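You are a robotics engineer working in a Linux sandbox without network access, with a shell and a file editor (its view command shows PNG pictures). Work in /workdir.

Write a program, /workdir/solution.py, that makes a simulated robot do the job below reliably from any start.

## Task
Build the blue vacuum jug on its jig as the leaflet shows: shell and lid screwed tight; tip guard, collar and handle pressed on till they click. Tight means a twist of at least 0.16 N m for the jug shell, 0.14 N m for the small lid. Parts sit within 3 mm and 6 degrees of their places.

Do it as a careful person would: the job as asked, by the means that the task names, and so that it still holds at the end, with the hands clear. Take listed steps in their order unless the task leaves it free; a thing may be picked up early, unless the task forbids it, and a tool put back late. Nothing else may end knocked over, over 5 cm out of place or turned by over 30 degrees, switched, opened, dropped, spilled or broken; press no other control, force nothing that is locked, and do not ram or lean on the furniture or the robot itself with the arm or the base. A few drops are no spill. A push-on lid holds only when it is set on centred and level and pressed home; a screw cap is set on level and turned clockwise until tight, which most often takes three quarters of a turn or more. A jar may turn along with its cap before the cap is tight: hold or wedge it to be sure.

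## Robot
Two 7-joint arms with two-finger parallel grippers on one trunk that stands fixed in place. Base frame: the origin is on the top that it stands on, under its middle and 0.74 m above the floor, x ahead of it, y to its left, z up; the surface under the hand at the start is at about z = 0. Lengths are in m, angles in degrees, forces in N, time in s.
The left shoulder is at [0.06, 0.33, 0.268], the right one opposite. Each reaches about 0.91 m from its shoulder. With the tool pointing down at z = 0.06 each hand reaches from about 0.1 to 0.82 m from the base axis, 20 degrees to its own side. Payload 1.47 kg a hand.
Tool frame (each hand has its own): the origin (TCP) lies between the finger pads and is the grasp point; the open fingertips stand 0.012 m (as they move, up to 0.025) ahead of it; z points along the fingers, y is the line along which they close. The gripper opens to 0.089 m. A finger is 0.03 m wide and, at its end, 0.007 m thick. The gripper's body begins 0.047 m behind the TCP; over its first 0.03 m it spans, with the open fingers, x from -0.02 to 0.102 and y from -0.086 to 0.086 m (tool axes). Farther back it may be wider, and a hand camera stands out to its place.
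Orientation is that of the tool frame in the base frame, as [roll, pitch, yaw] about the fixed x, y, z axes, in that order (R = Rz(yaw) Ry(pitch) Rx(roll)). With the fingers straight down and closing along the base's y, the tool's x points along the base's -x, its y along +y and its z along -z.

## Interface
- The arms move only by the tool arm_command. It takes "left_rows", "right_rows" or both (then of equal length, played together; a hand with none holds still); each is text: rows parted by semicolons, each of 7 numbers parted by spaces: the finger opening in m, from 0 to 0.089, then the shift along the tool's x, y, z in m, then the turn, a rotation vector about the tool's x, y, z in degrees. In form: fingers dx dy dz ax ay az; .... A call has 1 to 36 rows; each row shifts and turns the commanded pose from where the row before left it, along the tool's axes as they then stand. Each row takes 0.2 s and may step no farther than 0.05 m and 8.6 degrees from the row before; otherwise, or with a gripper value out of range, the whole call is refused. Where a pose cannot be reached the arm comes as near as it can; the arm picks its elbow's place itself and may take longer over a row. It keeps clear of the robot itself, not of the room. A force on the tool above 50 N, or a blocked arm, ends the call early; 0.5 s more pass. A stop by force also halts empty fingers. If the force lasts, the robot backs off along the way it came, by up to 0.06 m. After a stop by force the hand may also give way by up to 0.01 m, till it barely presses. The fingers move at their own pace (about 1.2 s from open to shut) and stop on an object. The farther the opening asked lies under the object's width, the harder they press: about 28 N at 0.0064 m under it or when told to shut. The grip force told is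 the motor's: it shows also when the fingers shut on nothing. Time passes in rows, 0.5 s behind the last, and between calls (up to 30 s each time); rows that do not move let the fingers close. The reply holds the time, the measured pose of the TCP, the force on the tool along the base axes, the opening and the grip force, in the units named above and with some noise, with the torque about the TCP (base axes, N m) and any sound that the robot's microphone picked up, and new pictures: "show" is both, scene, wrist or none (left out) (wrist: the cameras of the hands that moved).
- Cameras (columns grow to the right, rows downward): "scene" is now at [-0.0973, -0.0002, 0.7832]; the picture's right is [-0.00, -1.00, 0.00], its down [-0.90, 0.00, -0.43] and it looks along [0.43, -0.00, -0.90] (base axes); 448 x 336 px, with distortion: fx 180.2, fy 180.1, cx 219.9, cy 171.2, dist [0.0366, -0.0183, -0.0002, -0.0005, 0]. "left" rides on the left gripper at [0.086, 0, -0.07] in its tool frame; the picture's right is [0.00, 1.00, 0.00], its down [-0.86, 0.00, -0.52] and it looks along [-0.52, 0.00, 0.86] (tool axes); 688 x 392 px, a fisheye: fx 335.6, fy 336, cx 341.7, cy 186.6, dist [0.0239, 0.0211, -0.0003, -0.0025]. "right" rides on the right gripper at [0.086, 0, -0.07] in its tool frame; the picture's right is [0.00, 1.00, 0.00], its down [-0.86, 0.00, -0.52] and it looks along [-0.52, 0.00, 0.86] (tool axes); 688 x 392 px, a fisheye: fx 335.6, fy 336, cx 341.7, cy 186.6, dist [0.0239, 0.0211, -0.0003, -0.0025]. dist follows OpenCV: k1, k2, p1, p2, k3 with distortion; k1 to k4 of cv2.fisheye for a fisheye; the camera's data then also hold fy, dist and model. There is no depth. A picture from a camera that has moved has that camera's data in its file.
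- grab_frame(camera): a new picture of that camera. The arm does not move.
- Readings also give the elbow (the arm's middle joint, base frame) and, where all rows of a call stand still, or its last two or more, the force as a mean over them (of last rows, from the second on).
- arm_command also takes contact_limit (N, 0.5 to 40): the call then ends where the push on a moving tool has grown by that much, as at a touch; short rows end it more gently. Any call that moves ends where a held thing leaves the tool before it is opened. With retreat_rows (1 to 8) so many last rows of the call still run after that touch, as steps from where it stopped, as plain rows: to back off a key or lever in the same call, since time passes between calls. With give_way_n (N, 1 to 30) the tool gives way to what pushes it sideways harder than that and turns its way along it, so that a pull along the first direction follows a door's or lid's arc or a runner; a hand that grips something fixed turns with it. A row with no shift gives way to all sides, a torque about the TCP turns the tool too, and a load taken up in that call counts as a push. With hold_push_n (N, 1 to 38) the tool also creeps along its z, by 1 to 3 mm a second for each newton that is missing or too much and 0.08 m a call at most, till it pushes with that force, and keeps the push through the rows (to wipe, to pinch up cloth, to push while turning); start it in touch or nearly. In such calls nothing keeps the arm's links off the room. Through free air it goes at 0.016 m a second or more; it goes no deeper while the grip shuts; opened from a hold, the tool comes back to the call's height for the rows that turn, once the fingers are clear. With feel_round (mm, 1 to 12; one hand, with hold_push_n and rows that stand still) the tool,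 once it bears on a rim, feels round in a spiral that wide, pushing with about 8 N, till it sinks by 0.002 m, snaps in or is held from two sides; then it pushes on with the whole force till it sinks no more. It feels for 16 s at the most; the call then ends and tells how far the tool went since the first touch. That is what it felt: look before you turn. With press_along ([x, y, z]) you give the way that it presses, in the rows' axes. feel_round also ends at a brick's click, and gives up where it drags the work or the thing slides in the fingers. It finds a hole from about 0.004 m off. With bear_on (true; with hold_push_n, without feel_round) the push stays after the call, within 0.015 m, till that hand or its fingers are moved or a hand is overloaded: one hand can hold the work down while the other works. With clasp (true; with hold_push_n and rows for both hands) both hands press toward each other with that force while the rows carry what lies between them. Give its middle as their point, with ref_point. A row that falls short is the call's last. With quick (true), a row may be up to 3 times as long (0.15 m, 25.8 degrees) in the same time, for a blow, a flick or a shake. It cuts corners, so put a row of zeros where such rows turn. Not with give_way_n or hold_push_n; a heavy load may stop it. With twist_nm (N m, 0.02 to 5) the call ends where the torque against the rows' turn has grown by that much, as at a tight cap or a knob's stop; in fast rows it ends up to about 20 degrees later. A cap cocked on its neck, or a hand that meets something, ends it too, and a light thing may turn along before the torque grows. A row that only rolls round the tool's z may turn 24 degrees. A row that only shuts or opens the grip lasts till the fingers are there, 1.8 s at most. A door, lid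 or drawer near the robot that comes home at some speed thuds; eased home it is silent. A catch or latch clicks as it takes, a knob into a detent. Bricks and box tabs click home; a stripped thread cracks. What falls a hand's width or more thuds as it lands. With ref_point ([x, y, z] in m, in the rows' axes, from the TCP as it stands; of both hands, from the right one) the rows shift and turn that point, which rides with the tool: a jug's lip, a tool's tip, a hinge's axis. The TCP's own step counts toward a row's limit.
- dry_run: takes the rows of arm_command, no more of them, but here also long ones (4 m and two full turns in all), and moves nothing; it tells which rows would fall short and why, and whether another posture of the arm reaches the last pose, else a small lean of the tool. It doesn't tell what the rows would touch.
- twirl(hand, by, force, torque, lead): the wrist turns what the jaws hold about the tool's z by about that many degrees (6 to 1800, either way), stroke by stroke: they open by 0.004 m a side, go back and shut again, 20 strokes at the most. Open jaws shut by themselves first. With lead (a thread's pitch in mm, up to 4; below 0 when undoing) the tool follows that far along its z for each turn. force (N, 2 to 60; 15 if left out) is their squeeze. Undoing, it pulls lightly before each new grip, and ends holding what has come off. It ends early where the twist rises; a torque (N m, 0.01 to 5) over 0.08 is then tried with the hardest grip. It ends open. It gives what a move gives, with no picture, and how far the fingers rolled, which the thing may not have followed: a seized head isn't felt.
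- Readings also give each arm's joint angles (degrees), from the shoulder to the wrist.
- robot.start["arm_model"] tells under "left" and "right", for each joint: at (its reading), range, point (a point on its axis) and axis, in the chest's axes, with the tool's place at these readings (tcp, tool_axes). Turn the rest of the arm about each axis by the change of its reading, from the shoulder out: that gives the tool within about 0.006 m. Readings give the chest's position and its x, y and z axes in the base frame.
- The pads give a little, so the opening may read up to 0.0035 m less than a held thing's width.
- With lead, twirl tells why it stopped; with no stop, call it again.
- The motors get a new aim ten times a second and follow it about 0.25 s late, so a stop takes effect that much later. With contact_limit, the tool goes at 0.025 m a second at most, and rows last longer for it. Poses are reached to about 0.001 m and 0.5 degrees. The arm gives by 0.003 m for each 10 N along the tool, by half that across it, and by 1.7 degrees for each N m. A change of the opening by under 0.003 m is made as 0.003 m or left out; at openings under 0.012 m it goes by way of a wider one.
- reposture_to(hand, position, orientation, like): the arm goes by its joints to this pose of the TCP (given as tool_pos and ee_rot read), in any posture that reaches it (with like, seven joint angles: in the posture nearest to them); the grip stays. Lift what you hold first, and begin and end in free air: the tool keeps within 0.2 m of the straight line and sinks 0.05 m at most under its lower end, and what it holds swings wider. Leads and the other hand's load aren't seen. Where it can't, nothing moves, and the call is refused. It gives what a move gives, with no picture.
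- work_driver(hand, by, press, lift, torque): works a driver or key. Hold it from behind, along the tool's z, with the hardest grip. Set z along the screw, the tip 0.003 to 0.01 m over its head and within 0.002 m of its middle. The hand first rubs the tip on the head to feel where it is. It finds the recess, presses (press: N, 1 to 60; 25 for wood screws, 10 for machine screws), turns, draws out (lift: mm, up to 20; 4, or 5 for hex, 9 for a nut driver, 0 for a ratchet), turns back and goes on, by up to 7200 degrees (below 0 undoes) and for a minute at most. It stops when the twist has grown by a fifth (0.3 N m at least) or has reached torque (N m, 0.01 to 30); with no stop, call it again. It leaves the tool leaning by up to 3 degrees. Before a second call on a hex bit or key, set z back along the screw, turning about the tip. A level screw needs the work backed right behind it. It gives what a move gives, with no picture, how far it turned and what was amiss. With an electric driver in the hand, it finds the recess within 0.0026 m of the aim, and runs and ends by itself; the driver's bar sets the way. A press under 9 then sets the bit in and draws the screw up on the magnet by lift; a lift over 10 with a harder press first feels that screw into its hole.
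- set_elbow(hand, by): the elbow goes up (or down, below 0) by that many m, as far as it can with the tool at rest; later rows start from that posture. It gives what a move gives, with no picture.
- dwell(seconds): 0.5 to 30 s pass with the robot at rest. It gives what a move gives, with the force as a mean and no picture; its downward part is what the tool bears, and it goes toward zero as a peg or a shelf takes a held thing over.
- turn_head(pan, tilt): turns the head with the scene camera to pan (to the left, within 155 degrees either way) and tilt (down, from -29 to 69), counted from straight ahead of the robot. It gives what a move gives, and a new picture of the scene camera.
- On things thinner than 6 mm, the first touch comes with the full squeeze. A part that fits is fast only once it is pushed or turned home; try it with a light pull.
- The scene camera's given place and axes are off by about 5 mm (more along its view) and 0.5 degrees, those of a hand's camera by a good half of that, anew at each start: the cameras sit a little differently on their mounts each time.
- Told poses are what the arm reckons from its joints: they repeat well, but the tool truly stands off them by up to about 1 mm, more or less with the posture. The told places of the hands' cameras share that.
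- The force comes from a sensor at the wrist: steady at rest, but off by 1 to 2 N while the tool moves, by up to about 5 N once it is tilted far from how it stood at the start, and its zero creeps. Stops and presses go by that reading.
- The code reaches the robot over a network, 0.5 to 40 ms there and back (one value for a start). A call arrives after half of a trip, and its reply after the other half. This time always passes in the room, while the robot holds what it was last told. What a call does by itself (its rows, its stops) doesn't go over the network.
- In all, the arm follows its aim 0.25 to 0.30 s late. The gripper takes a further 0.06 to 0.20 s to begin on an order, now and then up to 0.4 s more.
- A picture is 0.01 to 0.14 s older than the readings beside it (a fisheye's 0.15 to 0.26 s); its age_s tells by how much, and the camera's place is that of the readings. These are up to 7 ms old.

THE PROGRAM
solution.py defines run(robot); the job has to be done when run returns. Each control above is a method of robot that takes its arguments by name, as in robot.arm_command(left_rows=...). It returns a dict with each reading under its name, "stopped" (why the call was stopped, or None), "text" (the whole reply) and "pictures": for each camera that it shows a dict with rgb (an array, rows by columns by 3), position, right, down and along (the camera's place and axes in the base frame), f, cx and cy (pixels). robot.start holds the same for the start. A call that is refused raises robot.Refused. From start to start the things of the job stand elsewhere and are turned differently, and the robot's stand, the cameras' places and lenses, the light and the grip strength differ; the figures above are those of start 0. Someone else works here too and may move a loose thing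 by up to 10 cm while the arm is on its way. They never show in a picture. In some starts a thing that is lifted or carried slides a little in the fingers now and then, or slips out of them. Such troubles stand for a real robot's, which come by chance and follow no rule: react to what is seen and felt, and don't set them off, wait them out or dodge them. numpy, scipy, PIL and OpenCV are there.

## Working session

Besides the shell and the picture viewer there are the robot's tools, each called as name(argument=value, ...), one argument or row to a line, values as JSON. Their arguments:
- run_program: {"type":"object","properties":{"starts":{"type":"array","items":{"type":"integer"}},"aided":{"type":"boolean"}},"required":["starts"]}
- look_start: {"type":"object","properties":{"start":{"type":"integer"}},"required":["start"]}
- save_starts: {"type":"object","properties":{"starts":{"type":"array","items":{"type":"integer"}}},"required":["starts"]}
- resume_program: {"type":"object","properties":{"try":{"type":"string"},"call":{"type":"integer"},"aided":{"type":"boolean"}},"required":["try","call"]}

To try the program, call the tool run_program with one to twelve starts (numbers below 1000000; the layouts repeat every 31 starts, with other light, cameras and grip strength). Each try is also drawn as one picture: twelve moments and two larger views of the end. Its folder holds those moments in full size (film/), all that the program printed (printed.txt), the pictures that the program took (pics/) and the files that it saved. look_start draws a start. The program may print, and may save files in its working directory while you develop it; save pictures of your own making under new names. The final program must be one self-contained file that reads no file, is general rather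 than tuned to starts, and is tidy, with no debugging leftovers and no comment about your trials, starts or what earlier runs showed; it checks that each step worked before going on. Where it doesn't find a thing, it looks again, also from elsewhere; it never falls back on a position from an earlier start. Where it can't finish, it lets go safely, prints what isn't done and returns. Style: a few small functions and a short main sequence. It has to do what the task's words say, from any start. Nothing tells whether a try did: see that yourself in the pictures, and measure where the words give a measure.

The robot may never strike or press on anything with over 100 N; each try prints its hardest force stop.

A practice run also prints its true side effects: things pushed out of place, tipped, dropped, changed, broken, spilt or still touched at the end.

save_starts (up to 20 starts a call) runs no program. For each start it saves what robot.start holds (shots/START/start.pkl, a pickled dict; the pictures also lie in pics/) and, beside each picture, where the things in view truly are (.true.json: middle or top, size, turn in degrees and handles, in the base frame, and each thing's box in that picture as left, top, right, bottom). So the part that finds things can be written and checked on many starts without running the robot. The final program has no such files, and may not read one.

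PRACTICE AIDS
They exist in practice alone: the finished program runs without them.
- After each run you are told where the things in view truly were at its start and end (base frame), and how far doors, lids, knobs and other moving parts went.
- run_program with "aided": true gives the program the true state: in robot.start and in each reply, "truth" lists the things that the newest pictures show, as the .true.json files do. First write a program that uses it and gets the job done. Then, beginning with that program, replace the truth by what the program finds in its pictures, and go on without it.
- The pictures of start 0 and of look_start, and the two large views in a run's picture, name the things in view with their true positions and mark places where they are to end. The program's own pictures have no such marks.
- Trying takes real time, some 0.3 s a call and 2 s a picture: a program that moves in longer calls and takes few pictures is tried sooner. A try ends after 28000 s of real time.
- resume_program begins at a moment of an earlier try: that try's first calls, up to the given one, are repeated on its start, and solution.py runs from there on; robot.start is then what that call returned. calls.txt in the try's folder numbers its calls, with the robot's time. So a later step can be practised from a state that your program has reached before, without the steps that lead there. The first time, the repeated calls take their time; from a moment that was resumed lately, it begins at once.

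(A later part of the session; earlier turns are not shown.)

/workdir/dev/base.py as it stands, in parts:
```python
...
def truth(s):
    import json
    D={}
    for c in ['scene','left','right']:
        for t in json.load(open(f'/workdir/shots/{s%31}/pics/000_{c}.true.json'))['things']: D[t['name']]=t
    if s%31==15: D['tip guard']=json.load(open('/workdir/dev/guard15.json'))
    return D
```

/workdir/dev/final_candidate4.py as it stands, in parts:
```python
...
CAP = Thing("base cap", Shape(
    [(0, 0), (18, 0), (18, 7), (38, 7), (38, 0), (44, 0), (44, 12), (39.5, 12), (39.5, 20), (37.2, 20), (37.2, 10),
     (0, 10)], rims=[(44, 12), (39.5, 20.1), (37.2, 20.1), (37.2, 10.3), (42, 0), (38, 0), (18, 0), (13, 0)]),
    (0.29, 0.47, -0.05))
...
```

run_program(
  starts=[436,437,438,439,440,441,442,443,444,445,446,447],
)

```text
start 436: the program ran to its end; ended at 1014 s after 699 calls; force stops 0; side effects: none; picture: runs/101_start436/film.png
truly, at the start (base frame, m): small base cap middle [0.156, 0.213, 0.01], turned 122.0 degrees; rubber cushion middle [0.232, 0.354, 0.006], turned 27.0 degrees; glass liner middle [0.356, 0.448, 0.068], turned -151.0 degrees; neck gasket middle [0.358, 0.022, 0.006], turned 89.0 degrees; trim ring middle [0.199, -0.096, 0.002], turned -42.0 degrees; short strainer middle [0.105, -0.142, 0.021], turned 133.0 degrees; tip guard middle [0.412, 0.342, 0.006], turned 133.0 degrees; jug shell middle [0.302, 0.2, 0.043], turned -162.0 degrees; spout collar middle [0.322, -0.13, 0.018], turned -133.0 degrees; jug handle middle [0.365, -0.251, 0.064], turned 90.0 degrees; small lid middle [0.213, -0.346, 0.016], turned -66.0 degrees; leaflet middle [0.534, 0.01, 0.133], turned -90.0 degrees
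truly, at the end (base frame, m): small base cap middle [0.23, 0.01, 0.022], turned 146.0 degrees; trim ring middle [0.229, 0.01, 0.146], turned -14.0 degrees; jug shell middle [0.23, 0.01, 0.092], turned -105.0 degrees; spout collar middle [0.23, 0.011, 0.167], turned -90.0 degrees; jug handle middle [0.23, 0.068, 0.132], turned -90.0 degrees; small lid middle [0.23, 0.017, 0.188], turned -90.0 degrees
moving the cushion to a free place
moving the shell to a free place
moving the lid to a free place
moving the base cap to a free place
the jug is built

start 437: the program ran to its end; ended at 1067 s after 726 calls; force stops 0; side effects: none; picture: runs/101_start437/film.png
truly, at the start (base frame, m): small base cap middle [0.08, 0.223, 0.01], turned -84.0 degrees; rubber cushion middle [0.197, 0.48, 0.006], turned -112.0 degrees; glass liner middle [0.167, 0.405, 0.068], turned 179.0 degrees; neck gasket middle [0.282, 0.255, 0.006], turned 69.0 degrees; trim ring middle [0.137, 0.004, 0.002], turned 45.0 degrees; short strainer middle [0.288, -0.186, 0.021], turned -115.0 degrees; tip guard middle [0.383, 0.201, 0.006], turned 60.0 degrees; jug shell middle [0.342, 0.116, 0.045], turned 12.0 degrees; spout collar middle [0.266, -0.031, 0.018], turned 14.0 degrees; jug handle middle [0.365, -0.151, 0.064], turned 90.0 degrees; small lid middle [0.379, -0.291, 0.016], turned 162.0 degrees; leaflet middle [0.534, 0.132, 0.133], turned -90.0 degrees
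truly, at the end (base frame, m): small base cap middle [0.23, 0.11, 0.022], turned -35.0 degrees; trim ring middle [0.23, 0.11, 0.146], turned 134.0 degrees; jug shell middle [0.23, 0.11, 0.092], turned -130.0 degrees; spout collar middle [0.23, 0.111, 0.167], turned -89.0 degrees; jug handle middle [0.229, 0.168, 0.132], turned -89.0 degrees; small lid middle [0.23, 0.117, 0.188], turned -90.0 degrees; leaflet middle [0.534, 0.132, 0.133], turned -90.0 degrees
moving the cushion to a free place
cushion: it is not where it was
moving the shell to a free place
moving the base cap to a free place
the jug is built

start 438: the program ran to its end; ended at 914 s after 644 calls; force stops 0; side effects: none; picture: runs/101_start438/film.png
truly, at the start (base frame, m): small base cap middle [0.131, 0.078, 0.01], turned 16.0 degrees; rubber cushion middle [0.587, 0.367, 0.006], turned -42.0 degrees; glass liner middle [0.281, 0.297, 0.068], turned -161.0 degrees; neck gasket middle [0.33, 0.384, 0.006], turned -86.0 degrees; trim ring middle [0.346, -0.421, 0.002], turned -159.0 degrees; short strainer middle [0.351, -0.102, 0.021], turned 91.0 degrees; tip guard middle [0.162, 0.239, 0.006], turned 0.0 degrees; jug shell middle [0.363, 0.152, 0.068], turned -79.0 degrees; spout collar middle [0.384, 0.001, 0.018], turned 55.0 degrees; jug handle middle [0.415, -0.251, 0.064], turned 90.0 degrees; small lid middle [0.26, -0.114, 0.016], turned -123.0 degrees; leaflet middle [0.551, 0.098, 0.133], turned -91.0 degrees
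truly, at the end (base frame, m): small base cap middle [0.28, 0.01, 0.022], turned 26.0 degrees; trim ring middle [0.28, 0.01, 0.146], turned -69.0 degrees; jug shell middle [0.28, 0.01, 0.092], turned 127.0 degrees; spout collar middle [0.28, 0.011, 0.167], turned -91.0 degrees; jug handle middle [0.281, 0.068, 0.132], turned -91.0 degrees; small lid middle [0.28, 0.017, 0.188], turned -90.0 degrees; leaflet middle [0.551, 0.098, 0.133], turned -91.0 degrees
moving the tip guard to a free place
moving the cushion to a free place
the jug is built

start 439: the program ran to its end; ended at 1141 s after 795 calls; force stops 1, the hardest at 50 N; side effects: none; picture: runs/101_start439/film.png
truly, at the start (base frame, m): small base cap middle [0.27, 0.355, 0.01], turned 90.0 degrees; rubber cushion middle [0.179, 0.428, 0.006], turned 152.0 degrees; glass liner middle [0.333, 0.591, 0.068], turned -101.0 degrees; neck gasket middle [0.106, 0.45, 0.006], turned -148.0 degrees; trim ring middle [0.318, -0.178, 0.002], turned 105.0 degrees; short strainer middle [0.15, -0.013, 0.021], turned 127.0 degrees; tip guard middle [0.265, 0.471, 0.006], turned 167.0 degrees; jug shell middle [0.405, 0.274, 0.043], turned 68.0 degrees; spout collar middle [0.411, 0.069, 0.018], turned 97.0 degrees; jug handle middle [0.415, -0.051, 0.064], turned 90.0 degrees; small lid middle [0.324, -0.057, 0.016], turned -3.0 degrees; leaflet middle [0.584, 0.21, 0.133], turned -90.0 degrees
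truly, at the end (base frame, m): small base cap middle [0.28, 0.21, 0.022], turned 85.0 degrees; trim ring middle [0.28, 0.209, 0.146], turned -173.0 degrees; jug shell middle [0.28, 0.21, 0.092], turned 122.0 degrees; spout collar middle [0.28, 0.211, 0.167], turned -89.0 degrees; jug handle middle [0.279, 0.268, 0.132], turned -89.0 degrees; small lid middle [0.28, 0.217, 0.188], turned -90.0 degrees; leaflet middle [0.584, 0.21, 0.133], turned -90.0 degrees
moving the cushion to a free place
moving the gasket to a free place
moving the shell to a free place
moving the base cap to a free place
trim ring: the fingers stand at 53.6 mm, not at 60.8
the jug is built

start 440: the program ran to its end; ended at 939 s after 671 calls; force stops 0; side effects: none; picture: runs/101_start440/film.png
truly, at the start (base frame, m): small base cap middle [0.357, 0.224, 0.01], turned 176.0 degrees; rubber cushion middle [0.122, 0.202, 0.006], turned -57.0 degrees; glass liner middle [0.216, 0.276, 0.068], turned -113.0 degrees; neck gasket middle [0.178, 0.408, 0.006], turned -147.0 degrees; trim ring middle [0.095, -0.074, 0.002], turned -51.0 degrees; short strainer middle [0.101, 0.064, 0.021], turned 77.0 degrees; tip guard middle [0.395, 0.09, 0.006], turned -21.0 degrees; jug shell middle [0.468, 0.409, 0.043], turned 111.0 degrees; spout collar middle [0.254, -0.131, 0.018], turned -135.0 degrees; jug handle middle [0.365, -0.201, 0.064], turned 90.0 degrees; small lid middle [0.138, -0.183, 0.016], turned -53.0 degrees; leaflet middle [0.534, 0.06, 0.133], turned -90.0 degrees
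truly, at the end (base frame, m): small base cap middle [0.23, 0.06, 0.022], turned -155.0 degrees; trim ring middle [0.23, 0.06, 0.146], turned 8.0 degrees; jug shell middle [0.23, 0.06, 0.092], turned 115.0 degrees; spout collar middle [0.23, 0.061, 0.167], turned -90.0 degrees; jug handle middle [0.23, 0.118, 0.132], turned -90.0 degrees; small lid middle [0.23, 0.067, 0.188], turned -90.0 degrees
moving the cushion to a free place
moving the shell to a free place
the jug is built

start 441: the program ran to its end; ended at 1074 s after 755 calls; force stops 0; side effects: none; picture: runs/101_start441/film.png
truly, at the start (base frame, m): small base cap middle [0.404, 0.291, 0.01], turned -161.0 degrees; rubber cushion middle [0.159, 0.312, 0.006], turned -138.0 degrees; glass liner middle [0.473, 0.459, 0.068], turned -152.0 degrees; neck gasket middle [0.181, 0.435, 0.006], turned 108.0 degrees; trim ring middle [0.503, -0.206, 0.002], turned 125.0 degrees; short strainer middle [0.169, -0.111, 0.021], turned 168.0 degrees; tip guard middle [0.296, 0.434, 0.006], turned 91.0 degrees; jug shell middle [0.411, 0.127, 0.043], turned 37.0 degrees; spout collar middle [0.342, -0.039, 0.018], turned 5.0 degrees; jug handle middle [0.415, -0.151, 0.064], turned 90.0 degrees; small lid middle [0.257, -0.297, 0.016], turned -172.0 degrees; leaflet middle [0.584, 0.11, 0.133], turned -90.0 degrees
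truly, at the end (base frame, m): small base cap middle [0.28, 0.11, 0.022], turned -155.0 degrees; trim ring middle [0.279, 0.11, 0.146], turned -169.0 degrees; jug shell middle [0.28, 0.11, 0.092], turned 151.0 degrees; spout collar middle [0.28, 0.111, 0.167], turned -89.0 degrees; jug handle middle [0.279, 0.168, 0.132], turned -89.0 degrees; small lid middle [0.28, 0.117, 0.188], turned -91.0 degrees; leaflet middle [0.584, 0.11, 0.133], turned -90.0 degrees
moving the cushion to a free place
moving the shell to a free place
moving the lid to a free place
liner: it is not where it was
liner: it is not seen in its place
the jug is built

start 442: the program ran to its end; ended at 1091 s after 757 calls; force stops 0; side effects: none; picture: runs/101_start442/film.png
truly, at the start (base frame, m): small base cap middle [0.369, -0.106, 0.01], turned 72.0 degrees; rubber cushion middle [0.162, 0.303, 0.006], turned -57.0 degrees; glass liner middle [0.485, 0.311, 0.068], turned -117.0 degrees; neck gasket middle [0.402, 0.184, 0.006], turned -55.0 degrees; trim ring middle [0.245, -0.168, 0.002], turned -58.0 degrees; short strainer middle [0.189, -0.011, 0.021], turned 99.0 degrees; tip guard middle [0.323, 0.163, 0.006], turned -1.0 degrees; jug shell middle [0.204, 0.224, 0.043], turned 94.0 degrees; spout collar middle [0.273, -0.297, 0.018], turned -71.0 degrees; jug handle middle [0.415, -0.251, 0.064], turned 90.0 degrees; small lid middle [0.496, -0.39, 0.016], turned 126.0 degrees; leaflet middle [0.566, 0.015, 0.133], turned -89.0 degrees
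truly, at the end (base frame, m): small base cap middle [0.28, 0.01, 0.022], turned 25.0 degrees; trim ring middle [0.28, 0.011, 0.146], turned -58.0 degrees; jug shell middle [0.28, 0.01, 0.092], turned 9.0 degrees; spout collar middle [0.28, 0.011, 0.167], turned -89.0 degrees; jug handle middle [0.279, 0.068, 0.132], turned -89.0 degrees; small lid middle [0.28, 0.017, 0.188], turned -91.0 degrees
moving the shell to a free place
moving the cushion to a free place
moving the collar to a free place
collar: the right hand did not get there (stopped in row 1 (right hand): the held thing left the tool; the commanded pose is now the measured one)
the jug is built

start 443: the program ran to its end; ended at 1342 s after 887 calls; force stops 0; side effects: none; picture: runs/101_start443/film.png
truly, at the start (base frame, m): small base cap middle [0.102, 0.198, 0.01], turned 130.0 degrees; rubber cushion middle [0.223, 0.258, 0.006], turned -60.0 degrees; glass liner middle [0.569, 0.309, 0.068], turned 79.0 degrees; neck gasket middle [0.219, 0.163, 0.006], turned -162.0 degrees; trim ring middle [0.427, -0.102, 0.002], turned -85.0 degrees; short strainer middle [0.154, -0.038, 0.021], turned -137.0 degrees; tip guard middle [0.169, 0.023, 0.006], turned -11.0 degrees; jug shell middle [0.354, 0.103, 0.043], turned -143.0 degrees; spout collar middle [0.21, -0.403, 0.018], turned 124.0 degrees; jug handle middle [0.415, -0.251, 0.064], turned 90.0 degrees; small lid middle [0.193, -0.187, 0.016], turned 77.0 degrees; leaflet middle [0.585, -0.013, 0.133], turned -90.0 degrees
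truly, at the end (base frame, m): small base cap middle [0.28, 0.01, 0.022], turned 146.0 degrees; trim ring middle [0.279, 0.01, 0.146], turned -127.0 degrees; jug shell middle [0.28, 0.01, 0.092], turned -170.0 degrees; spout collar middle [0.28, 0.011, 0.167], turned -90.0 degrees; jug handle middle [0.28, 0.068, 0.132], turned -90.0 degrees; small lid middle [0.28, 0.017, 0.188], turned -90.0 degrees
moving the shell to a free place
moving the collar to a free place
moving the base cap to a free place
base cap: it is not where it was
the tip guard is fast, though the picture does not show it quite in its place
shell: the left hand did not get there (stopped (left hand): the held thing left the tool; the commanded pose is now the measured one)
moving the shell to a free place
moving the shell to a free place
trim ring: the left hand did not get there (stopped (left hand): the held thing left the tool; the commanded pose is now the measured one)
the jug is built

start 444: the program ran to its end; ended at 954 s after 642 calls; force stops 0; side effects: none; picture: runs/101_start444/film.png
truly, at the start (base frame, m): small base cap middle [0.238, 0.295, 0.01], turned 16.0 degrees; rubber cushion middle [0.393, 0.15, 0.006], turned 26.0 degrees; glass liner middle [0.372, 0.257, 0.068], turned -63.0 degrees; neck gasket middle [0.5, 0.351, 0.006], turned -120.0 degrees; trim ring middle [0.321, -0.223, 0.002], turned 0.0 degrees; short strainer middle [0.067, -0.079, 0.021], turned -146.0 degrees; tip guard middle [0.379, 0.051, 0.006], turned -2.0 degrees; jug shell middle [0.244, 0.475, 0.043], turned 68.0 degrees; spout collar middle [0.375, -0.051, 0.018], turned -170.0 degrees; jug handle middle [0.415, -0.201, 0.064], turned 90.0 degrees; small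 lid middle [0.256, -0.118, 0.016], turned 135.0 degrees; leaflet middle [0.58, 0.054, 0.133], turned -91.0 degrees
truly, at the end (base frame, m): small base cap middle [0.28, 0.06, 0.022], turned 26.0 degrees; trim ring middle [0.28, 0.06, 0.146], turned -1.0 degrees; jug shell middle [0.28, 0.06, 0.092], turned 151.0 degrees; spout collar middle [0.28, 0.061, 0.167], turned -91.0 degrees; jug handle middle [0.281, 0.118, 0.132], turned -91.0 degrees; small lid middle [0.28, 0.067, 0.188], turned -89.0 degrees
moving the shell to a free place
moving the strainer to a free place
the jug is built

start 445: the program ran to its end; ended at 1074 s after 748 calls; force stops 0; side effects: none; picture: runs/101_start445/film.png
truly, at the start (base frame, m): small base cap middle [0.073, 0.159, 0.01], turned 158.0 degrees; rubber cushion middle [0.235, 0.263, 0.006], turned 147.0 degrees; glass liner middle [0.245, 0.494, 0.068], turned -90.0 degrees; neck gasket middle [0.276, 0.163, 0.006], turned -11.0 degrees; trim ring middle [0.323, -0.208, 0.002], turned -167.0 degrees; short strainer middle [0.417, -0.112, 0.021], turned -41.0 degrees; tip guard middle [0.135, -0.05, 0.006], turned 96.0 degrees; jug shell middle [0.419, 0.103, 0.043], turned 5.0 degrees; spout collar middle [0.224, -0.32, 0.018], turned -86.0 degrees; jug handle middle [0.415, -0.251, 0.064], turned 90.0 degrees; small lid middle [0.407, -0.384, 0.016], turned -35.0 degrees; leaflet middle [0.581, -0.052, 0.133], turned -88.0 degrees
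truly, at the end (base frame, m): small base cap middle [0.28, 0.01, 0.022], turned 145.0 degrees; trim ring middle [0.28, 0.01, 0.146], turned -168.0 degrees; jug shell middle [0.28, 0.01, 0.092], turned -162.0 degrees; spout collar middle [0.28, 0.011, 0.167], turned -91.0 degrees; jug handle middle [0.281, 0.068, 0.132], turned -91.0 degrees; small lid middle [0.28, 0.017, 0.188], turned -90.0 degrees
moving the shell to a free place
base cap: there is no way to it
moving the base cap to a free place
moving the collar to a free place
base cap: the left hand did not get there (stopped (left hand): the held thing left the tool; the commanded pose is now the measured one)
the jug is built

start 446: the program ran to its end; ended at 1458 s after 966 calls; force stops 1, the hardest at 50 N; side effects: none; picture: runs/101_start446/film.png
truly, at the start (base frame, m): small base cap middle [0.104, 0.165, 0.01], turned -27.0 degrees; rubber cushion middle [0.294, 0.458, 0.006], turned -148.0 degrees; glass liner middle [0.416, 0.199, 0.068], turned -130.0 degrees; neck gasket middle [0.196, 0.376, 0.006], turned -170.0 degrees; trim ring middle [0.284, 0.0, 0.002], turned -46.0 degrees; short strainer middle [0.252, -0.15, 0.021], turned 88.0 degrees; tip guard middle [0.235, 0.541, 0.006], turned -62.0 degrees; jug shell middle [0.417, 0.339, 0.043], turned -31.0 degrees; spout collar middle [0.388, 0.056, 0.018], turned 176.0 degrees; jug handle middle [0.415, -0.101, 0.064], turned 90.0 degrees; small lid middle [0.408, -0.199, 0.016], turned -133.0 degrees; leaflet middle [0.584, 0.16, 0.133], turned -90.0 degrees
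truly, at the end (base frame, m): small base cap middle [0.28, 0.16, 0.022], turned -34.0 degrees; trim ring middle [0.28, 0.159, 0.146], turned -46.0 degrees; jug shell middle [0.28, 0.16, 0.092], turned 114.0 degrees; spout collar middle [0.28, 0.161, 0.167], turned -91.0 degrees; jug handle middle [0.281, 0.218, 0.132], turned -91.0 degrees; small lid middle [0.28, 0.167, 0.188], turned -89.0 degrees; leaflet middle [0.584, 0.16, 0.133], turned -90.0 degrees
moving the shell to a free place
shell: the left hand did not get there (stopped in row 4 (left hand): the held thing left the tool; the commanded pose is now the measured one)
moving the shell to a free place
moving the shell to a free place
base cap: there is no way to it
base cap: there is no way to it
moving the base cap to a free place
liner: it is not where it was
moving the liner to a free place
lid: it is not where it was
the jug is built

start 447: the program ran to its end; ended at 1104 s after 766 calls; force stops 0; side effects: none; picture: runs/101_start447/film.png
truly, at the start (base frame, m): small base cap middle [0.219, 0.377, 0.01], turned -154.0 degrees; rubber cushion middle [0.374, -0.073, 0.006], turned 129.0 degrees; glass liner middle [0.405, 0.28, 0.072], turned -90.0 degrees; neck gasket middle [0.345, 0.382, 0.006], turned 75.0 degrees; trim ring middle [0.128, 0.052, 0.002], turned 159.0 degrees; short strainer middle [0.416, -0.374, 0.021], turned 96.0 degrees; tip guard middle [0.485, 0.292, 0.006], turned -15.0 degrees; jug shell middle [0.396, 0.129, 0.043], turned -13.0 degrees; spout collar middle [0.287, -0.137, 0.018], turned 1.0 degrees; jug handle middle [0.415, -0.251, 0.064], turned 90.0 degrees; small lid middle [0.229, -0.301, 0.016], turned 43.0 degrees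; leaflet middle [0.584, 0.01, 0.133], turned -90.0 degrees
truly, at the end (base frame, m): small base cap middle [0.28, 0.01, 0.022], turned 148.0 degrees; trim ring middle [0.28, 0.01, 0.146], turned -140.0 degrees; jug shell middle [0.28, 0.01, 0.092], turned -140.0 degrees; spout collar middle [0.28, 0.011, 0.167], turned -91.0 degrees; jug handle middle [0.281, 0.068, 0.132], turned -91.0 degrees; small lid middle [0.28, 0.017, 0.188], turned -89.0 degrees
moving the shell to a free place
moving the base cap to a free place
moving the lid to a free place
the jug stands turned by 3 degrees
the jug stands turned by 2 degrees
the jug is built
```

View /workdir/runs/101_start443/film.png

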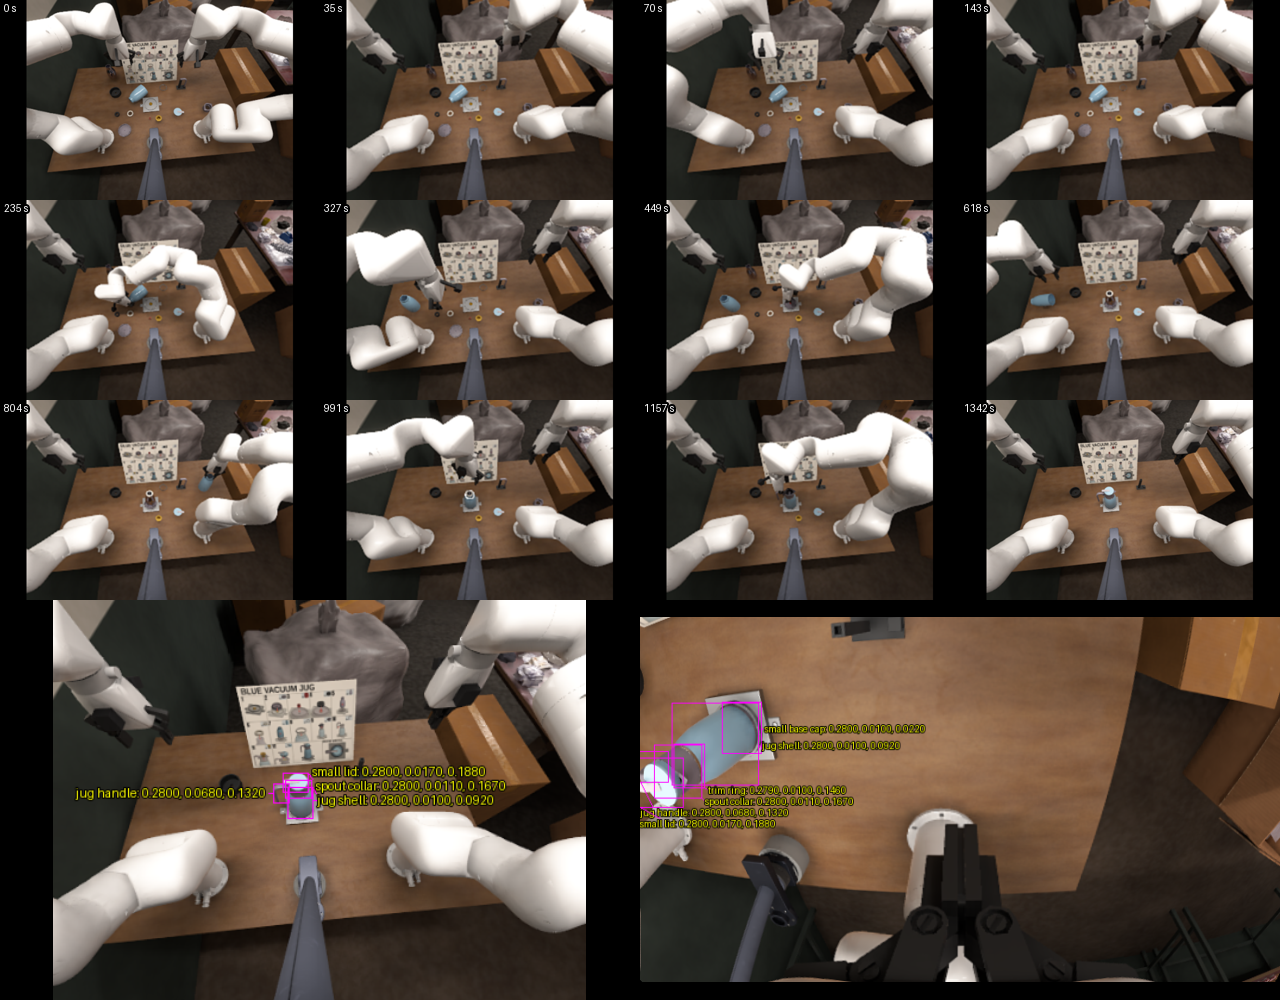

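View /workdir/runs/101_start447/film.png

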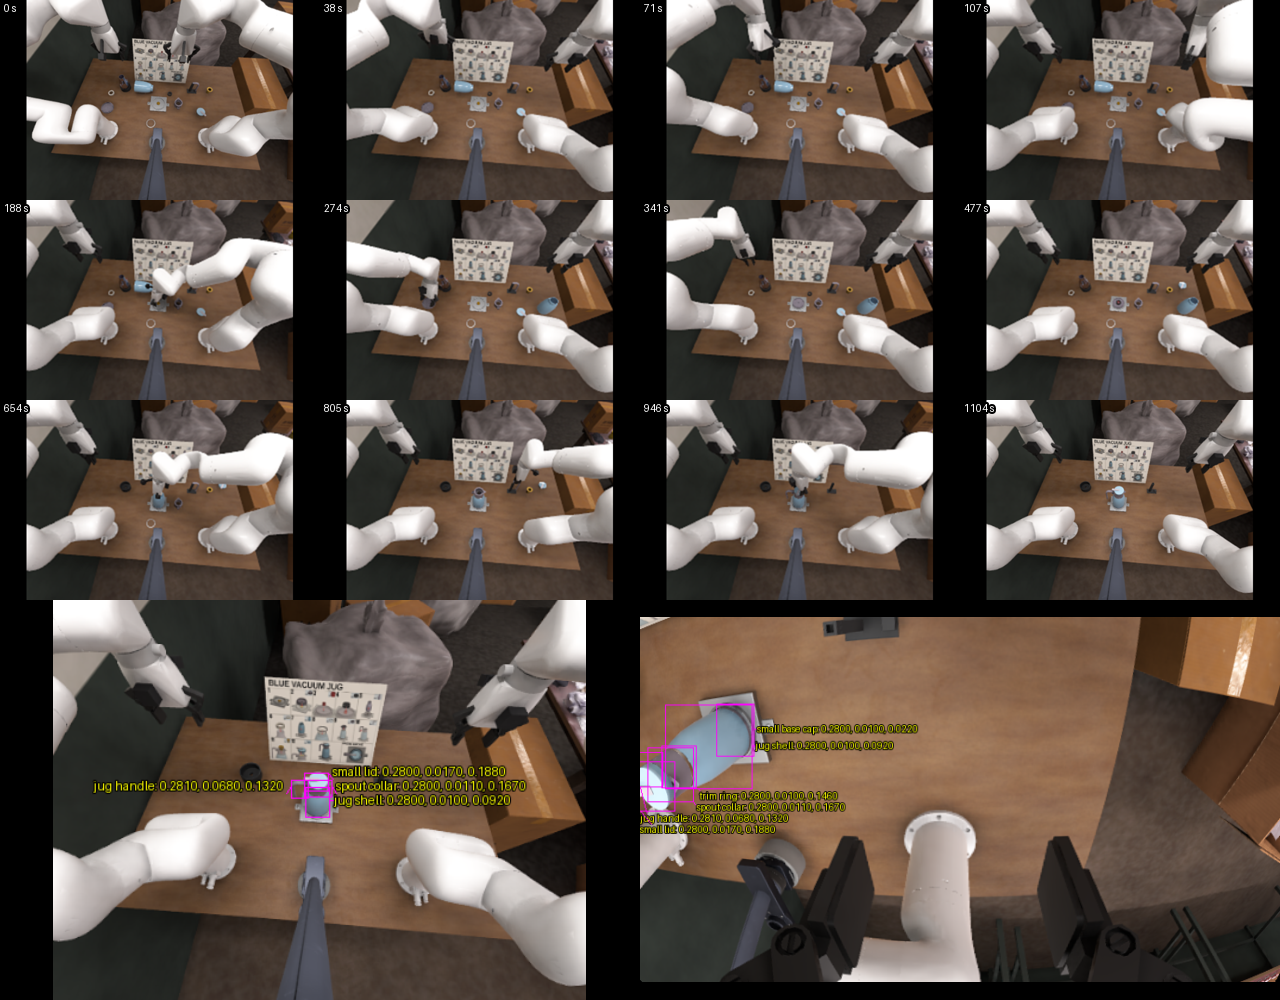

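run_program(
  starts=[448,449,450,451,452,453,454,455,456,457,458,459],
)

```text
start 448: the program ran to its end; ended at 1043 s after 727 calls; force stops 0; side effects: none; picture: runs/102_start448/film.png
truly, at the start (base frame, m): small base cap middle [0.325, 0.287, 0.01], turned -95.0 degrees; rubber cushion middle [0.165, 0.473, 0.006], turned 32.0 degrees; glass liner middle [0.414, 0.488, 0.068], turned -117.0 degrees; neck gasket middle [0.291, 0.561, 0.006], turned 89.0 degrees; trim ring middle [0.347, -0.375, 0.002], turned 138.0 degrees; short strainer middle [0.168, 0.203, 0.021], turned -24.0 degrees; tip guard middle [0.442, 0.233, 0.006], turned -170.0 degrees; jug shell middle [0.418, 0.104, 0.043], turned 28.0 degrees; spout collar middle [0.303, -0.059, 0.018], turned -126.0 degrees; jug handle middle [0.415, -0.151, 0.064], turned 90.0 degrees; small lid middle [0.12, -0.205, 0.016], turned 28.0 degrees; leaflet middle [0.584, 0.11, 0.133], turned -90.0 degrees
truly, at the end (base frame, m): small base cap middle [0.28, 0.11, 0.022], turned -94.0 degrees; trim ring middle [0.28, 0.11, 0.146], turned -162.0 degrees; jug shell middle [0.28, 0.11, 0.092], turned 156.0 degrees; spout collar middle [0.28, 0.111, 0.167], turned -89.0 degrees; jug handle middle [0.279, 0.168, 0.132], turned -89.0 degrees; small lid middle [0.28, 0.117, 0.188], turned -90.0 degrees; leaflet middle [0.584, 0.11, 0.133], turned -90.0 degrees
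moving the cushion to a free place
moving the shell to a free place
moving the lid to a free place
cushion: it does not sit in the fingers as it did
the jug is built

start 449: the program ran to its end; ended at 1583 s after 1027 calls; force stops 1, the hardest at 50 N; side effects: none; picture: runs/102_start449/film.png
truly, at the start (base frame, m): small base cap middle [0.219, 0.322, 0.01], turned -1.0 degrees; rubber cushion middle [0.29, 0.221, 0.006], turned -66.0 degrees; glass liner middle [0.04, 0.176, 0.068], turned -148.0 degrees; neck gasket middle [0.485, 0.433, 0.006], turned -70.0 degrees; trim ring middle [0.426, -0.266, 0.002], turned -31.0 degrees; short strainer middle [0.142, -0.136, 0.021], turned -102.0 degrees; tip guard middle [0.102, 0.099, 0.006], turned -83.0 degrees; jug shell middle [0.362, 0.12, 0.043], turned 150.0 degrees; spout collar middle [0.299, -0.071, 0.018], turned 76.0 degrees; jug handle middle [0.365, -0.201, 0.064], turned 90.0 degrees; small lid middle [0.397, -0.371, 0.016], turned -5.0 degrees; leaflet middle [0.534, 0.06, 0.133], turned -90.0 degrees
truly, at the end (base frame, m): small base cap middle [0.23, 0.06, 0.022], turned 25.0 degrees; trim ring middle [0.23, 0.059, 0.146], turned 22.0 degrees; jug shell middle [0.23, 0.06, 0.092], turned -95.0 degrees; spout collar middle [0.23, 0.061, 0.167], turned -89.0 degrees; jug handle middle [0.229, 0.118, 0.132], turned -89.0 degrees; small lid middle [0.23, 0.067, 0.188], turned -91.0 degrees
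moving the shell to a free place
gasket: the left hand did not get there (stopped (left hand): the held thing left the tool; the commanded pose is now the measured one)
moving the gasket to a free place
gasket: the left hand did not get there (it met something beside the part)
moving the gasket to a free place
gasket: the left hand did not get there (it met something beside the part)
moving the gasket to a free place
moving the gasket to a free place
trim ring: the right hand did not get there (stopped in row 4 (right hand): the held thing left the tool; the commanded pose is now the measured one)
lid: the right hand did not get there (stopped in row 4 (right hand): the held thing left the tool; the commanded pose is now the measured one)
the jug is built

start 450: the program ran to its end; ended at 1187 s after 790 calls; force stops 0; side effects: none; picture: runs/102_start450/film.png
truly, at the start (base frame, m): small base cap middle [0.123, 0.197, 0.01], turned -125.0 degrees; rubber cushion middle [0.544, 0.259, 0.006], turned 118.0 degrees; glass liner middle [0.45, 0.437, 0.068], turned -162.0 degrees; neck gasket middle [0.22, 0.474, 0.006], turned 101.0 degrees; trim ring middle [0.334, -0.128, 0.002], turned 5.0 degrees; short strainer middle [0.1, -0.029, 0.021], turned 119.0 degrees; tip guard middle [0.325, 0.311, 0.006], turned -3.0 degrees; jug shell middle [0.412, 0.122, 0.042], turned -31.0 degrees; spout collar middle [0.245, -0.308, 0.018], turned -81.0 degrees; jug handle middle [0.415, -0.251, 0.064], turned 90.0 degrees; small lid middle [0.453, -0.368, 0.016], turned 89.0 degrees; leaflet middle [0.561, -0.024, 0.133], turned -91.0 degrees
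truly, at the end (base frame, m): small base cap middle [0.28, 0.01, 0.022], turned 146.0 degrees; trim ring middle [0.28, 0.01, 0.146], turned 34.0 degrees; jug shell middle [0.28, 0.01, 0.092], turned -145.0 degrees; spout collar middle [0.28, 0.011, 0.167], turned -91.0 degrees; jug handle middle [0.281, 0.068, 0.132], turned -91.0 degrees; small lid middle [0.28, 0.017, 0.188], turned -91.0 degrees
moving the shell to a free place
moving the strainer to a free place
moving the base cap to a free place
liner: the fingers stand at 30.3 mm, not at 38.0
the jug stands turned by 2 degrees
the jug is built

start 451: the program ran to its end; ended at 1053 s after 695 calls; force stops 0; side effects: none; picture: runs/102_start451/film.png
truly, at the start (base frame, m): small base cap middle [0.066, 0.193, 0.01], turned 128.0 degrees; rubber cushion middle [0.195, 0.381, 0.006], turned 57.0 degrees; glass liner middle [0.355, 0.657, 0.068], turned 49.0 degrees; neck gasket middle [0.539, 0.454, 0.006], turned 103.0 degrees; trim ring middle [0.381, 0.04, 0.002], turned -54.0 degrees; short strainer middle [0.421, 0.175, 0.021], turned 97.0 degrees; tip guard middle [0.311, 0.319, 0.006], turned 145.0 degrees; jug shell middle [0.458, 0.315, 0.042], turned 7.0 degrees; spout collar middle [0.491, -0.188, 0.018], turned -26.0 degrees; jug handle middle [0.415, -0.101, 0.064], turned 90.0 degrees; small lid middle [0.322, -0.119, 0.016], turned 10.0 degrees; leaflet middle [0.584, 0.16, 0.133], turned -90.0 degrees
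truly, at the end (base frame, m): small base cap middle [0.28, 0.16, 0.022], turned 146.0 degrees; trim ring middle [0.28, 0.16, 0.146], turned -54.0 degrees; jug shell middle [0.28, 0.16, 0.092], turned -147.0 degrees; spout collar middle [0.28, 0.161, 0.167], turned -90.0 degrees; jug handle middle [0.28, 0.218, 0.132], turned -90.0 degrees; small lid middle [0.28, 0.167, 0.188], turned -90.0 degrees; leaflet middle [0.584, 0.16, 0.133], turned -90.0 degrees
moving the cushion to a free place
moving the shell to a free place
moving the base cap to a free place
the jug is built

start 452: the program ran to its end; ended at 1254 s after 833 calls; force stops 0; side effects: none; picture: runs/102_start452/film.png
truly, at the start (base frame, m): small base cap middle [0.086, 0.114, 0.01], turned -66.0 degrees; rubber cushion middle [0.416, 0.105, 0.006], turned -23.0 degrees; glass liner middle [0.405, 0.38, 0.072], turned -90.0 degrees; neck gasket middle [0.324, 0.45, 0.006], turned -154.0 degrees; trim ring middle [0.408, -0.242, 0.002], turned -106.0 degrees; short strainer middle [0.354, 0.109, 0.021], turned -173.0 degrees; tip guard middle [0.199, 0.191, 0.006], turned 65.0 degrees; jug shell middle [0.399, 0.247, 0.043], turned -2.0 degrees; spout collar middle [0.324, -0.05, 0.018], turned -115.0 degrees; jug handle middle [0.415, -0.151, 0.064], turned 90.0 degrees; small lid middle [0.268, -0.27, 0.016], turned 128.0 degrees; leaflet middle [0.569, 0.12, 0.133], turned -90.0 degrees
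truly, at the end (base frame, m): small base cap middle [0.28, 0.11, 0.022], turned -34.0 degrees; trim ring middle [0.28, 0.11, 0.146], turned -106.0 degrees; jug shell middle [0.28, 0.11, 0.092], turned -122.0 degrees; spout collar middle [0.28, 0.111, 0.167], turned -89.0 degrees; jug handle middle [0.279, 0.168, 0.132], turned -89.0 degrees; small lid middle [0.28, 0.117, 0.188], turned -91.0 degrees; leaflet middle [0.569, 0.12, 0.133], turned -90.0 degrees
moving the shell to a free place
moving the strainer to a free place
moving the lid to a free place
moving the base cap to a free place
gasket: the fingers stand at 2.8 mm, not at 8.0
shell: it is not where it was
the jug is built

start 453: the program ran to its end; ended at 1116 s after 733 calls; force stops 1, the hardest at 50 N; side effects: none; picture: runs/102_start453/film.png
truly, at the start (base frame, m): small base cap middle [0.252, 0.073, 0.01], turned 5.0 degrees; rubber cushion middle [0.486, 0.224, 0.006], turned 19.0 degrees; glass liner middle [0.141, 0.181, 0.068], turned 121.0 degrees; neck gasket middle [0.41, 0.267, 0.006], turned 7.0 degrees; trim ring middle [0.132, 0.011, 0.002], turned -1.0 degrees; short strainer middle [0.156, -0.098, 0.021], turned 61.0 degrees; tip guard middle [0.377, -0.036, 0.006], turned -102.0 degrees; jug shell middle [0.403, 0.095, 0.042], turned 67.0 degrees; spout collar middle [0.395, -0.224, 0.018], turned -126.0 degrees; jug handle middle [0.415, -0.351, 0.064], turned 90.0 degrees; small lid middle [0.224, -0.289, 0.016], turned 11.0 degrees; leaflet middle [0.584, -0.09, 0.133], turned -90.0 degrees
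truly, at the end (base frame, m): small base cap middle [0.28, -0.09, 0.022], turned -35.0 degrees; trim ring middle [0.28, -0.09, 0.146], turned -32.0 degrees; jug shell middle [0.28, -0.09, 0.092], turned 116.0 degrees; spout collar middle [0.28, -0.089, 0.167], turned -89.0 degrees; jug handle middle [0.279, -0.032, 0.132], turned -89.0 degrees; small lid middle [0.28, -0.083, 0.188], turned -91.0 degrees
moving the shell to a free place
gasket: the fingers stand at 2.8 mm, not at 8.0
trim ring: it is not seen in its place
the jug is built

start 454: the program ran to its end; ended at 944 s after 651 calls; force stops 0; side effects: none; picture: runs/102_start454/film.png
truly, at the start (base frame, m): small base cap middle [0.419, 0.516, 0.01], turned 102.0 degrees; rubber cushion middle [0.285, 0.578, 0.006], turned 25.0 degrees; glass liner middle [0.314, 0.457, 0.068], turned -5.0 degrees; neck gasket middle [0.222, 0.343, 0.006], turned 35.0 degrees; trim ring middle [0.297, -0.217, 0.002], turned -27.0 degrees; short strainer middle [0.408, 0.122, 0.021], turned -108.0 degrees; tip guard middle [0.225, 0.225, 0.006], turned 103.0 degrees; jug shell middle [0.381, 0.294, 0.042], turned 66.0 degrees; spout collar middle [0.406, 0.021, 0.018], turned 128.0 degrees; jug handle middle [0.415, -0.151, 0.064], turned 90.0 degrees; small lid middle [0.43, -0.271, 0.016], turned 55.0 degrees; leaflet middle [0.584, 0.11, 0.133], turned -90.0 degrees
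truly, at the end (base frame, m): small base cap middle [0.28, 0.11, 0.022], turned 25.0 degrees; trim ring middle [0.28, 0.11, 0.146], turned 2.0 degrees; jug shell middle [0.28, 0.11, 0.092], turned -138.0 degrees; spout collar middle [0.28, 0.111, 0.167], turned -91.0 degrees; jug handle middle [0.281, 0.168, 0.132], turned -91.0 degrees; small lid middle [0.28, 0.117, 0.188], turned -92.0 degrees; leaflet middle [0.584, 0.11, 0.133], turned -90.0 degrees
moving the shell to a free place
the jug is built

start 455: the program ran to its end; ended at 2304 s after 1143 calls; force stops 0; side effects: asm shell on the floor; picture: runs/102_start455/film.png
truly, at the start (base frame, m): small base cap middle [0.252, 0.292, 0.01], turned 51.0 degrees; rubber cushion middle [0.431, 0.109, 0.006], turned -125.0 degrees; glass liner middle [0.405, 0.38, 0.072], turned -90.0 degrees; neck gasket middle [0.239, 0.398, 0.006], turned 20.0 degrees; trim ring middle [0.091, -0.187, 0.002], turned -130.0 degrees; short strainer middle [0.255, -0.007, 0.021], turned -92.0 degrees; tip guard middle [0.35, 0.249, 0.006], turned -159.0 degrees; jug shell middle [0.439, 0.576, 0.043], turned 76.0 degrees; spout collar middle [0.372, -0.27, 0.018], turned -164.0 degrees; jug handle middle [0.415, -0.151, 0.064], turned 90.0 degrees; small lid middle [0.14, 0.106, 0.016], turned -95.0 degrees; leaflet middle [0.584, 0.11, 0.133], turned -90.0 degrees
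truly, at the end (base frame, m): small base cap middle [0.258, 0.298, 0.01], turned 45.0 degrees; rubber cushion middle [0.431, 0.109, 0.006], turned -125.0 degrees; glass liner middle [0.404, 0.38, 0.072], turned -90.0 degrees; neck gasket middle [0.483, 0.53, 0.006], turned 26.0 degrees; trim ring middle [0.091, -0.187, 0.002], turned -130.0 degrees; short strainer middle [0.255, -0.007, 0.021], turned -92.0 degrees; tip guard middle [0.35, 0.249, 0.006], turned -159.0 degrees; jug shell middle [-0.463, 0.635, -0.697], turned -78.0 degrees; spout collar middle [0.372, -0.27, 0.018], turned -164.0 degrees; jug handle middle [0.415, -0.151, 0.064], turned 90.0 degrees; small lid middle [0.14, 0.106, 0.016], turned -95.0 degrees; leaflet middle [0.584, 0.11, 0.133], turned -90.0 degrees
moving the shell to a free place
shell: the left hand did not get there (stopped in row 4 (left hand): the held thing left the tool; the commanded pose is now the measured one)
moving the shell to a free place
shell: the left hand did not get there (stopped (left hand): the held thing left the tool; the commanded pose is now the measured one)
base cap: the shell is not found
moving the liner to a free place
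moving the liner to a free place
moving the liner to a free place
moving the liner to a free place
moving the liner to a free place
moving the liner to a free place
moving the gasket to a free place
drawing the base cap into the open
drawing the base cap into the open
drawing the base cap into the open
drawing the base cap into the open
drawing the base cap into the open
drawing the base cap into the open
drawing the base cap into the open
drawing the base cap into the open
drawing the base cap into the open
drawing the base cap into the open
giving up: the base cap does not go on; not done: base cap, tip guard, cushion, liner, gasket, shell, trim ring, collar, handle, strainer, lid, the last check of its heading

start 456: the program ran to its end; ended at 1373 s after 900 calls; force stops 0; side effects: none; picture: runs/102_start456/film.png
truly, at the start (base frame, m): small base cap middle [0.383, 0.045, 0.01], turned 6.0 degrees; rubber cushion middle [0.33, -0.203, 0.006], turned 36.0 degrees; glass liner middle [0.31, 0.341, 0.068], turned -23.0 degrees; neck gasket middle [0.512, 0.185, 0.006], turned 98.0 degrees; trim ring middle [0.135, 0.009, 0.002], turned -107.0 degrees; short strainer middle [0.443, -0.252, 0.021], turned 108.0 degrees; tip guard middle [0.456, 0.118, 0.006], turned 20.0 degrees; jug shell middle [0.142, 0.142, 0.043], turned -162.0 degrees; spout collar middle [0.217, -0.258, 0.018], turned 26.0 degrees; jug handle middle [0.415, -0.351, 0.064], turned 90.0 degrees; small lid middle [0.343, -0.409, 0.016], turned -162.0 degrees; leaflet middle [0.584, -0.09, 0.133], turned -90.0 degrees
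truly, at the end (base frame, m): small base cap middle [0.28, -0.09, 0.022], turned -34.0 degrees; glass liner middle [0.281, -0.089, 0.094], turned -87.0 degrees; neck gasket middle [0.281, -0.089, 0.159], turned 38.0 degrees; trim ring middle [0.28, -0.09, 0.146], turned -106.0 degrees; short strainer middle [0.279, -0.089, 0.15], turned 112.0 degrees; jug shell middle [0.28, -0.09, 0.092], turned -90.0 degrees; spout collar middle [0.28, -0.089, 0.167], turned -90.0 degrees; jug handle middle [0.28, -0.032, 0.132], turned -90.0 degrees; small lid middle [0.28, -0.083, 0.188], turned -89.0 degrees
moving the shell to a free place
moving the shell to a free place
shell: the fingers stand at 47.1 mm, not at 50.8
moving the shell to a free place
shell: the right hand did not get there (stopped in row 4 (right hand): the held thing left the tool; the commanded pose is now the measured one)
moving the shell to a free place
shell: the left hand did not get there (stopped in row 4 (left hand): the held thing left the tool; the commanded pose is now the measured one)
moving the shell to a free place
the jug stands turned by 2 degrees
the jug is built

start 457: the program ran to its end; ended at 986 s after 683 calls; force stops 0; side effects: none; picture: runs/102_start457/film.png
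truly, at the start (base frame, m): small base cap middle [0.205, 0.259, 0.01], turned -157.0 degrees; rubber cushion middle [0.399, 0.476, 0.006], turned -155.0 degrees; glass liner middle [0.405, 0.38, 0.072], turned -90.0 degrees; neck gasket middle [0.4, 0.212, 0.006], turned 100.0 degrees; trim ring middle [0.214, -0.008, 0.002], turned 166.0 degrees; short strainer middle [0.142, -0.093, 0.021], turned 91.0 degrees; tip guard middle [0.338, 0.263, 0.006], turned 40.0 degrees; jug shell middle [0.439, 0.069, 0.042], turned 37.0 degrees; spout collar middle [0.349, -0.287, 0.018], turned 152.0 degrees; jug handle middle [0.415, -0.151, 0.064], turned 90.0 degrees; small lid middle [0.175, -0.233, 0.016], turned -56.0 degrees; leaflet middle [0.584, 0.11, 0.133], turned -90.0 degrees
truly, at the end (base frame, m): small base cap middle [0.28, 0.11, 0.022], turned -154.0 degrees; trim ring middle [0.28, 0.11, 0.146], turned 167.0 degrees; jug shell middle [0.28, 0.11, 0.092], turned -90.0 degrees; spout collar middle [0.28, 0.111, 0.167], turned -90.0 degrees; jug handle middle [0.28, 0.168, 0.132], turned -90.0 degrees; small lid middle [0.28, 0.117, 0.188], turned -89.0 degrees; leaflet middle [0.584, 0.11, 0.133], turned -90.0 degrees
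moving the shell to a free place
moving the shell to a free place
the jug stands turned by 2 degrees
the jug is built

start 458: the program ran to its end; ended at 973 s after 684 calls; force stops 1, the hardest at 50 N; side effects: none; picture: runs/102_start458/film.png
truly, at the start (base frame, m): small base cap middle [0.125, 0.197, 0.01], turned -49.0 degrees; rubber cushion middle [0.265, 0.346, 0.006], turned -64.0 degrees; glass liner middle [0.486, 0.422, 0.068], turned 45.0 degrees; neck gasket middle [0.239, 0.496, 0.006], turned -129.0 degrees; trim ring middle [0.549, -0.272, 0.002], turned 138.0 degrees; short strainer middle [0.313, -0.181, 0.021], turned -88.0 degrees; tip guard middle [0.164, 0.004, 0.006], turned 144.0 degrees; jug shell middle [0.333, 0.141, 0.043], turned -123.0 degrees; spout collar middle [0.415, 0.005, 0.018], turned -81.0 degrees; jug handle middle [0.415, -0.251, 0.064], turned 90.0 degrees; small lid middle [0.34, -0.334, 0.016], turned -117.0 degrees; leaflet middle [0.574, 0.058, 0.133], turned -92.0 degrees
truly, at the end (base frame, m): small base cap middle [0.28, 0.01, 0.022], turned -95.0 degrees; trim ring middle [0.28, 0.01, 0.146], turned -162.0 degrees; jug shell middle [0.28, 0.01, 0.092], turned 99.0 degrees; spout collar middle [0.28, 0.011, 0.167], turned -90.0 degrees; jug handle middle [0.28, 0.068, 0.132], turned -90.0 degrees; small lid middle [0.28, 0.017, 0.188], turned -90.0 degrees
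moving the cushion to a free place
moving the shell to a free place
moving the base cap to a free place
the jug is built

start 459: the program ran to its end; ended at 1116 s after 748 calls; force stops 1, the hardest at 50 N; side effects: none; picture: runs/102_start459/film.png
truly, at the start (base frame, m): small base cap middle [0.14, 0.008, 0.01], turned 47.0 degrees; rubber cushion middle [0.33, 0.249, 0.006], turned 158.0 degrees; glass liner middle [0.141, 0.165, 0.068], turned -117.0 degrees; neck gasket middle [0.526, 0.219, 0.006], turned 48.0 degrees; trim ring middle [0.14, -0.15, 0.002], turned -24.0 degrees; short strainer middle [0.185, -0.371, 0.021], turned -133.0 degrees; tip guard middle [0.409, -0.033, 0.006], turned -110.0 degrees; jug shell middle [0.308, 0.055, 0.043], turned -139.0 degrees; spout collar middle [0.34, -0.214, 0.018], turned 24.0 degrees; jug handle middle [0.415, -0.351, 0.064], turned 90.0 degrees; small lid middle [0.415, -0.484, 0.016], turned -143.0 degrees; leaflet middle [0.584, -0.09, 0.133], turned -90.0 degrees
truly, at the end (base frame, m): small base cap middle [0.28, -0.09, 0.022], turned 25.0 degrees; glass liner middle [0.281, -0.09, 0.094], turned -92.0 degrees; neck gasket middle [0.281, -0.09, 0.159], turned -15.0 degrees; trim ring middle [0.279, -0.09, 0.146], turned -25.0 degrees; jug shell middle [0.28, -0.09, 0.092], turned 159.0 degrees; spout collar middle [0.28, -0.089, 0.167], turned -90.0 degrees; jug handle middle [0.28, -0.032, 0.132], turned -90.0 degrees; small lid middle [0.28, -0.083, 0.188], turned -90.0 degrees
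moving the shell to a free place
shell: it is not where it was
moving the shell to a free place
moving the strainer to a free place
tip guard: it is not where it was
collar: the right hand did not get there (stopped in row 2 (right hand): the held thing left the tool; the commanded pose is now the measured one)
the jug is built
```

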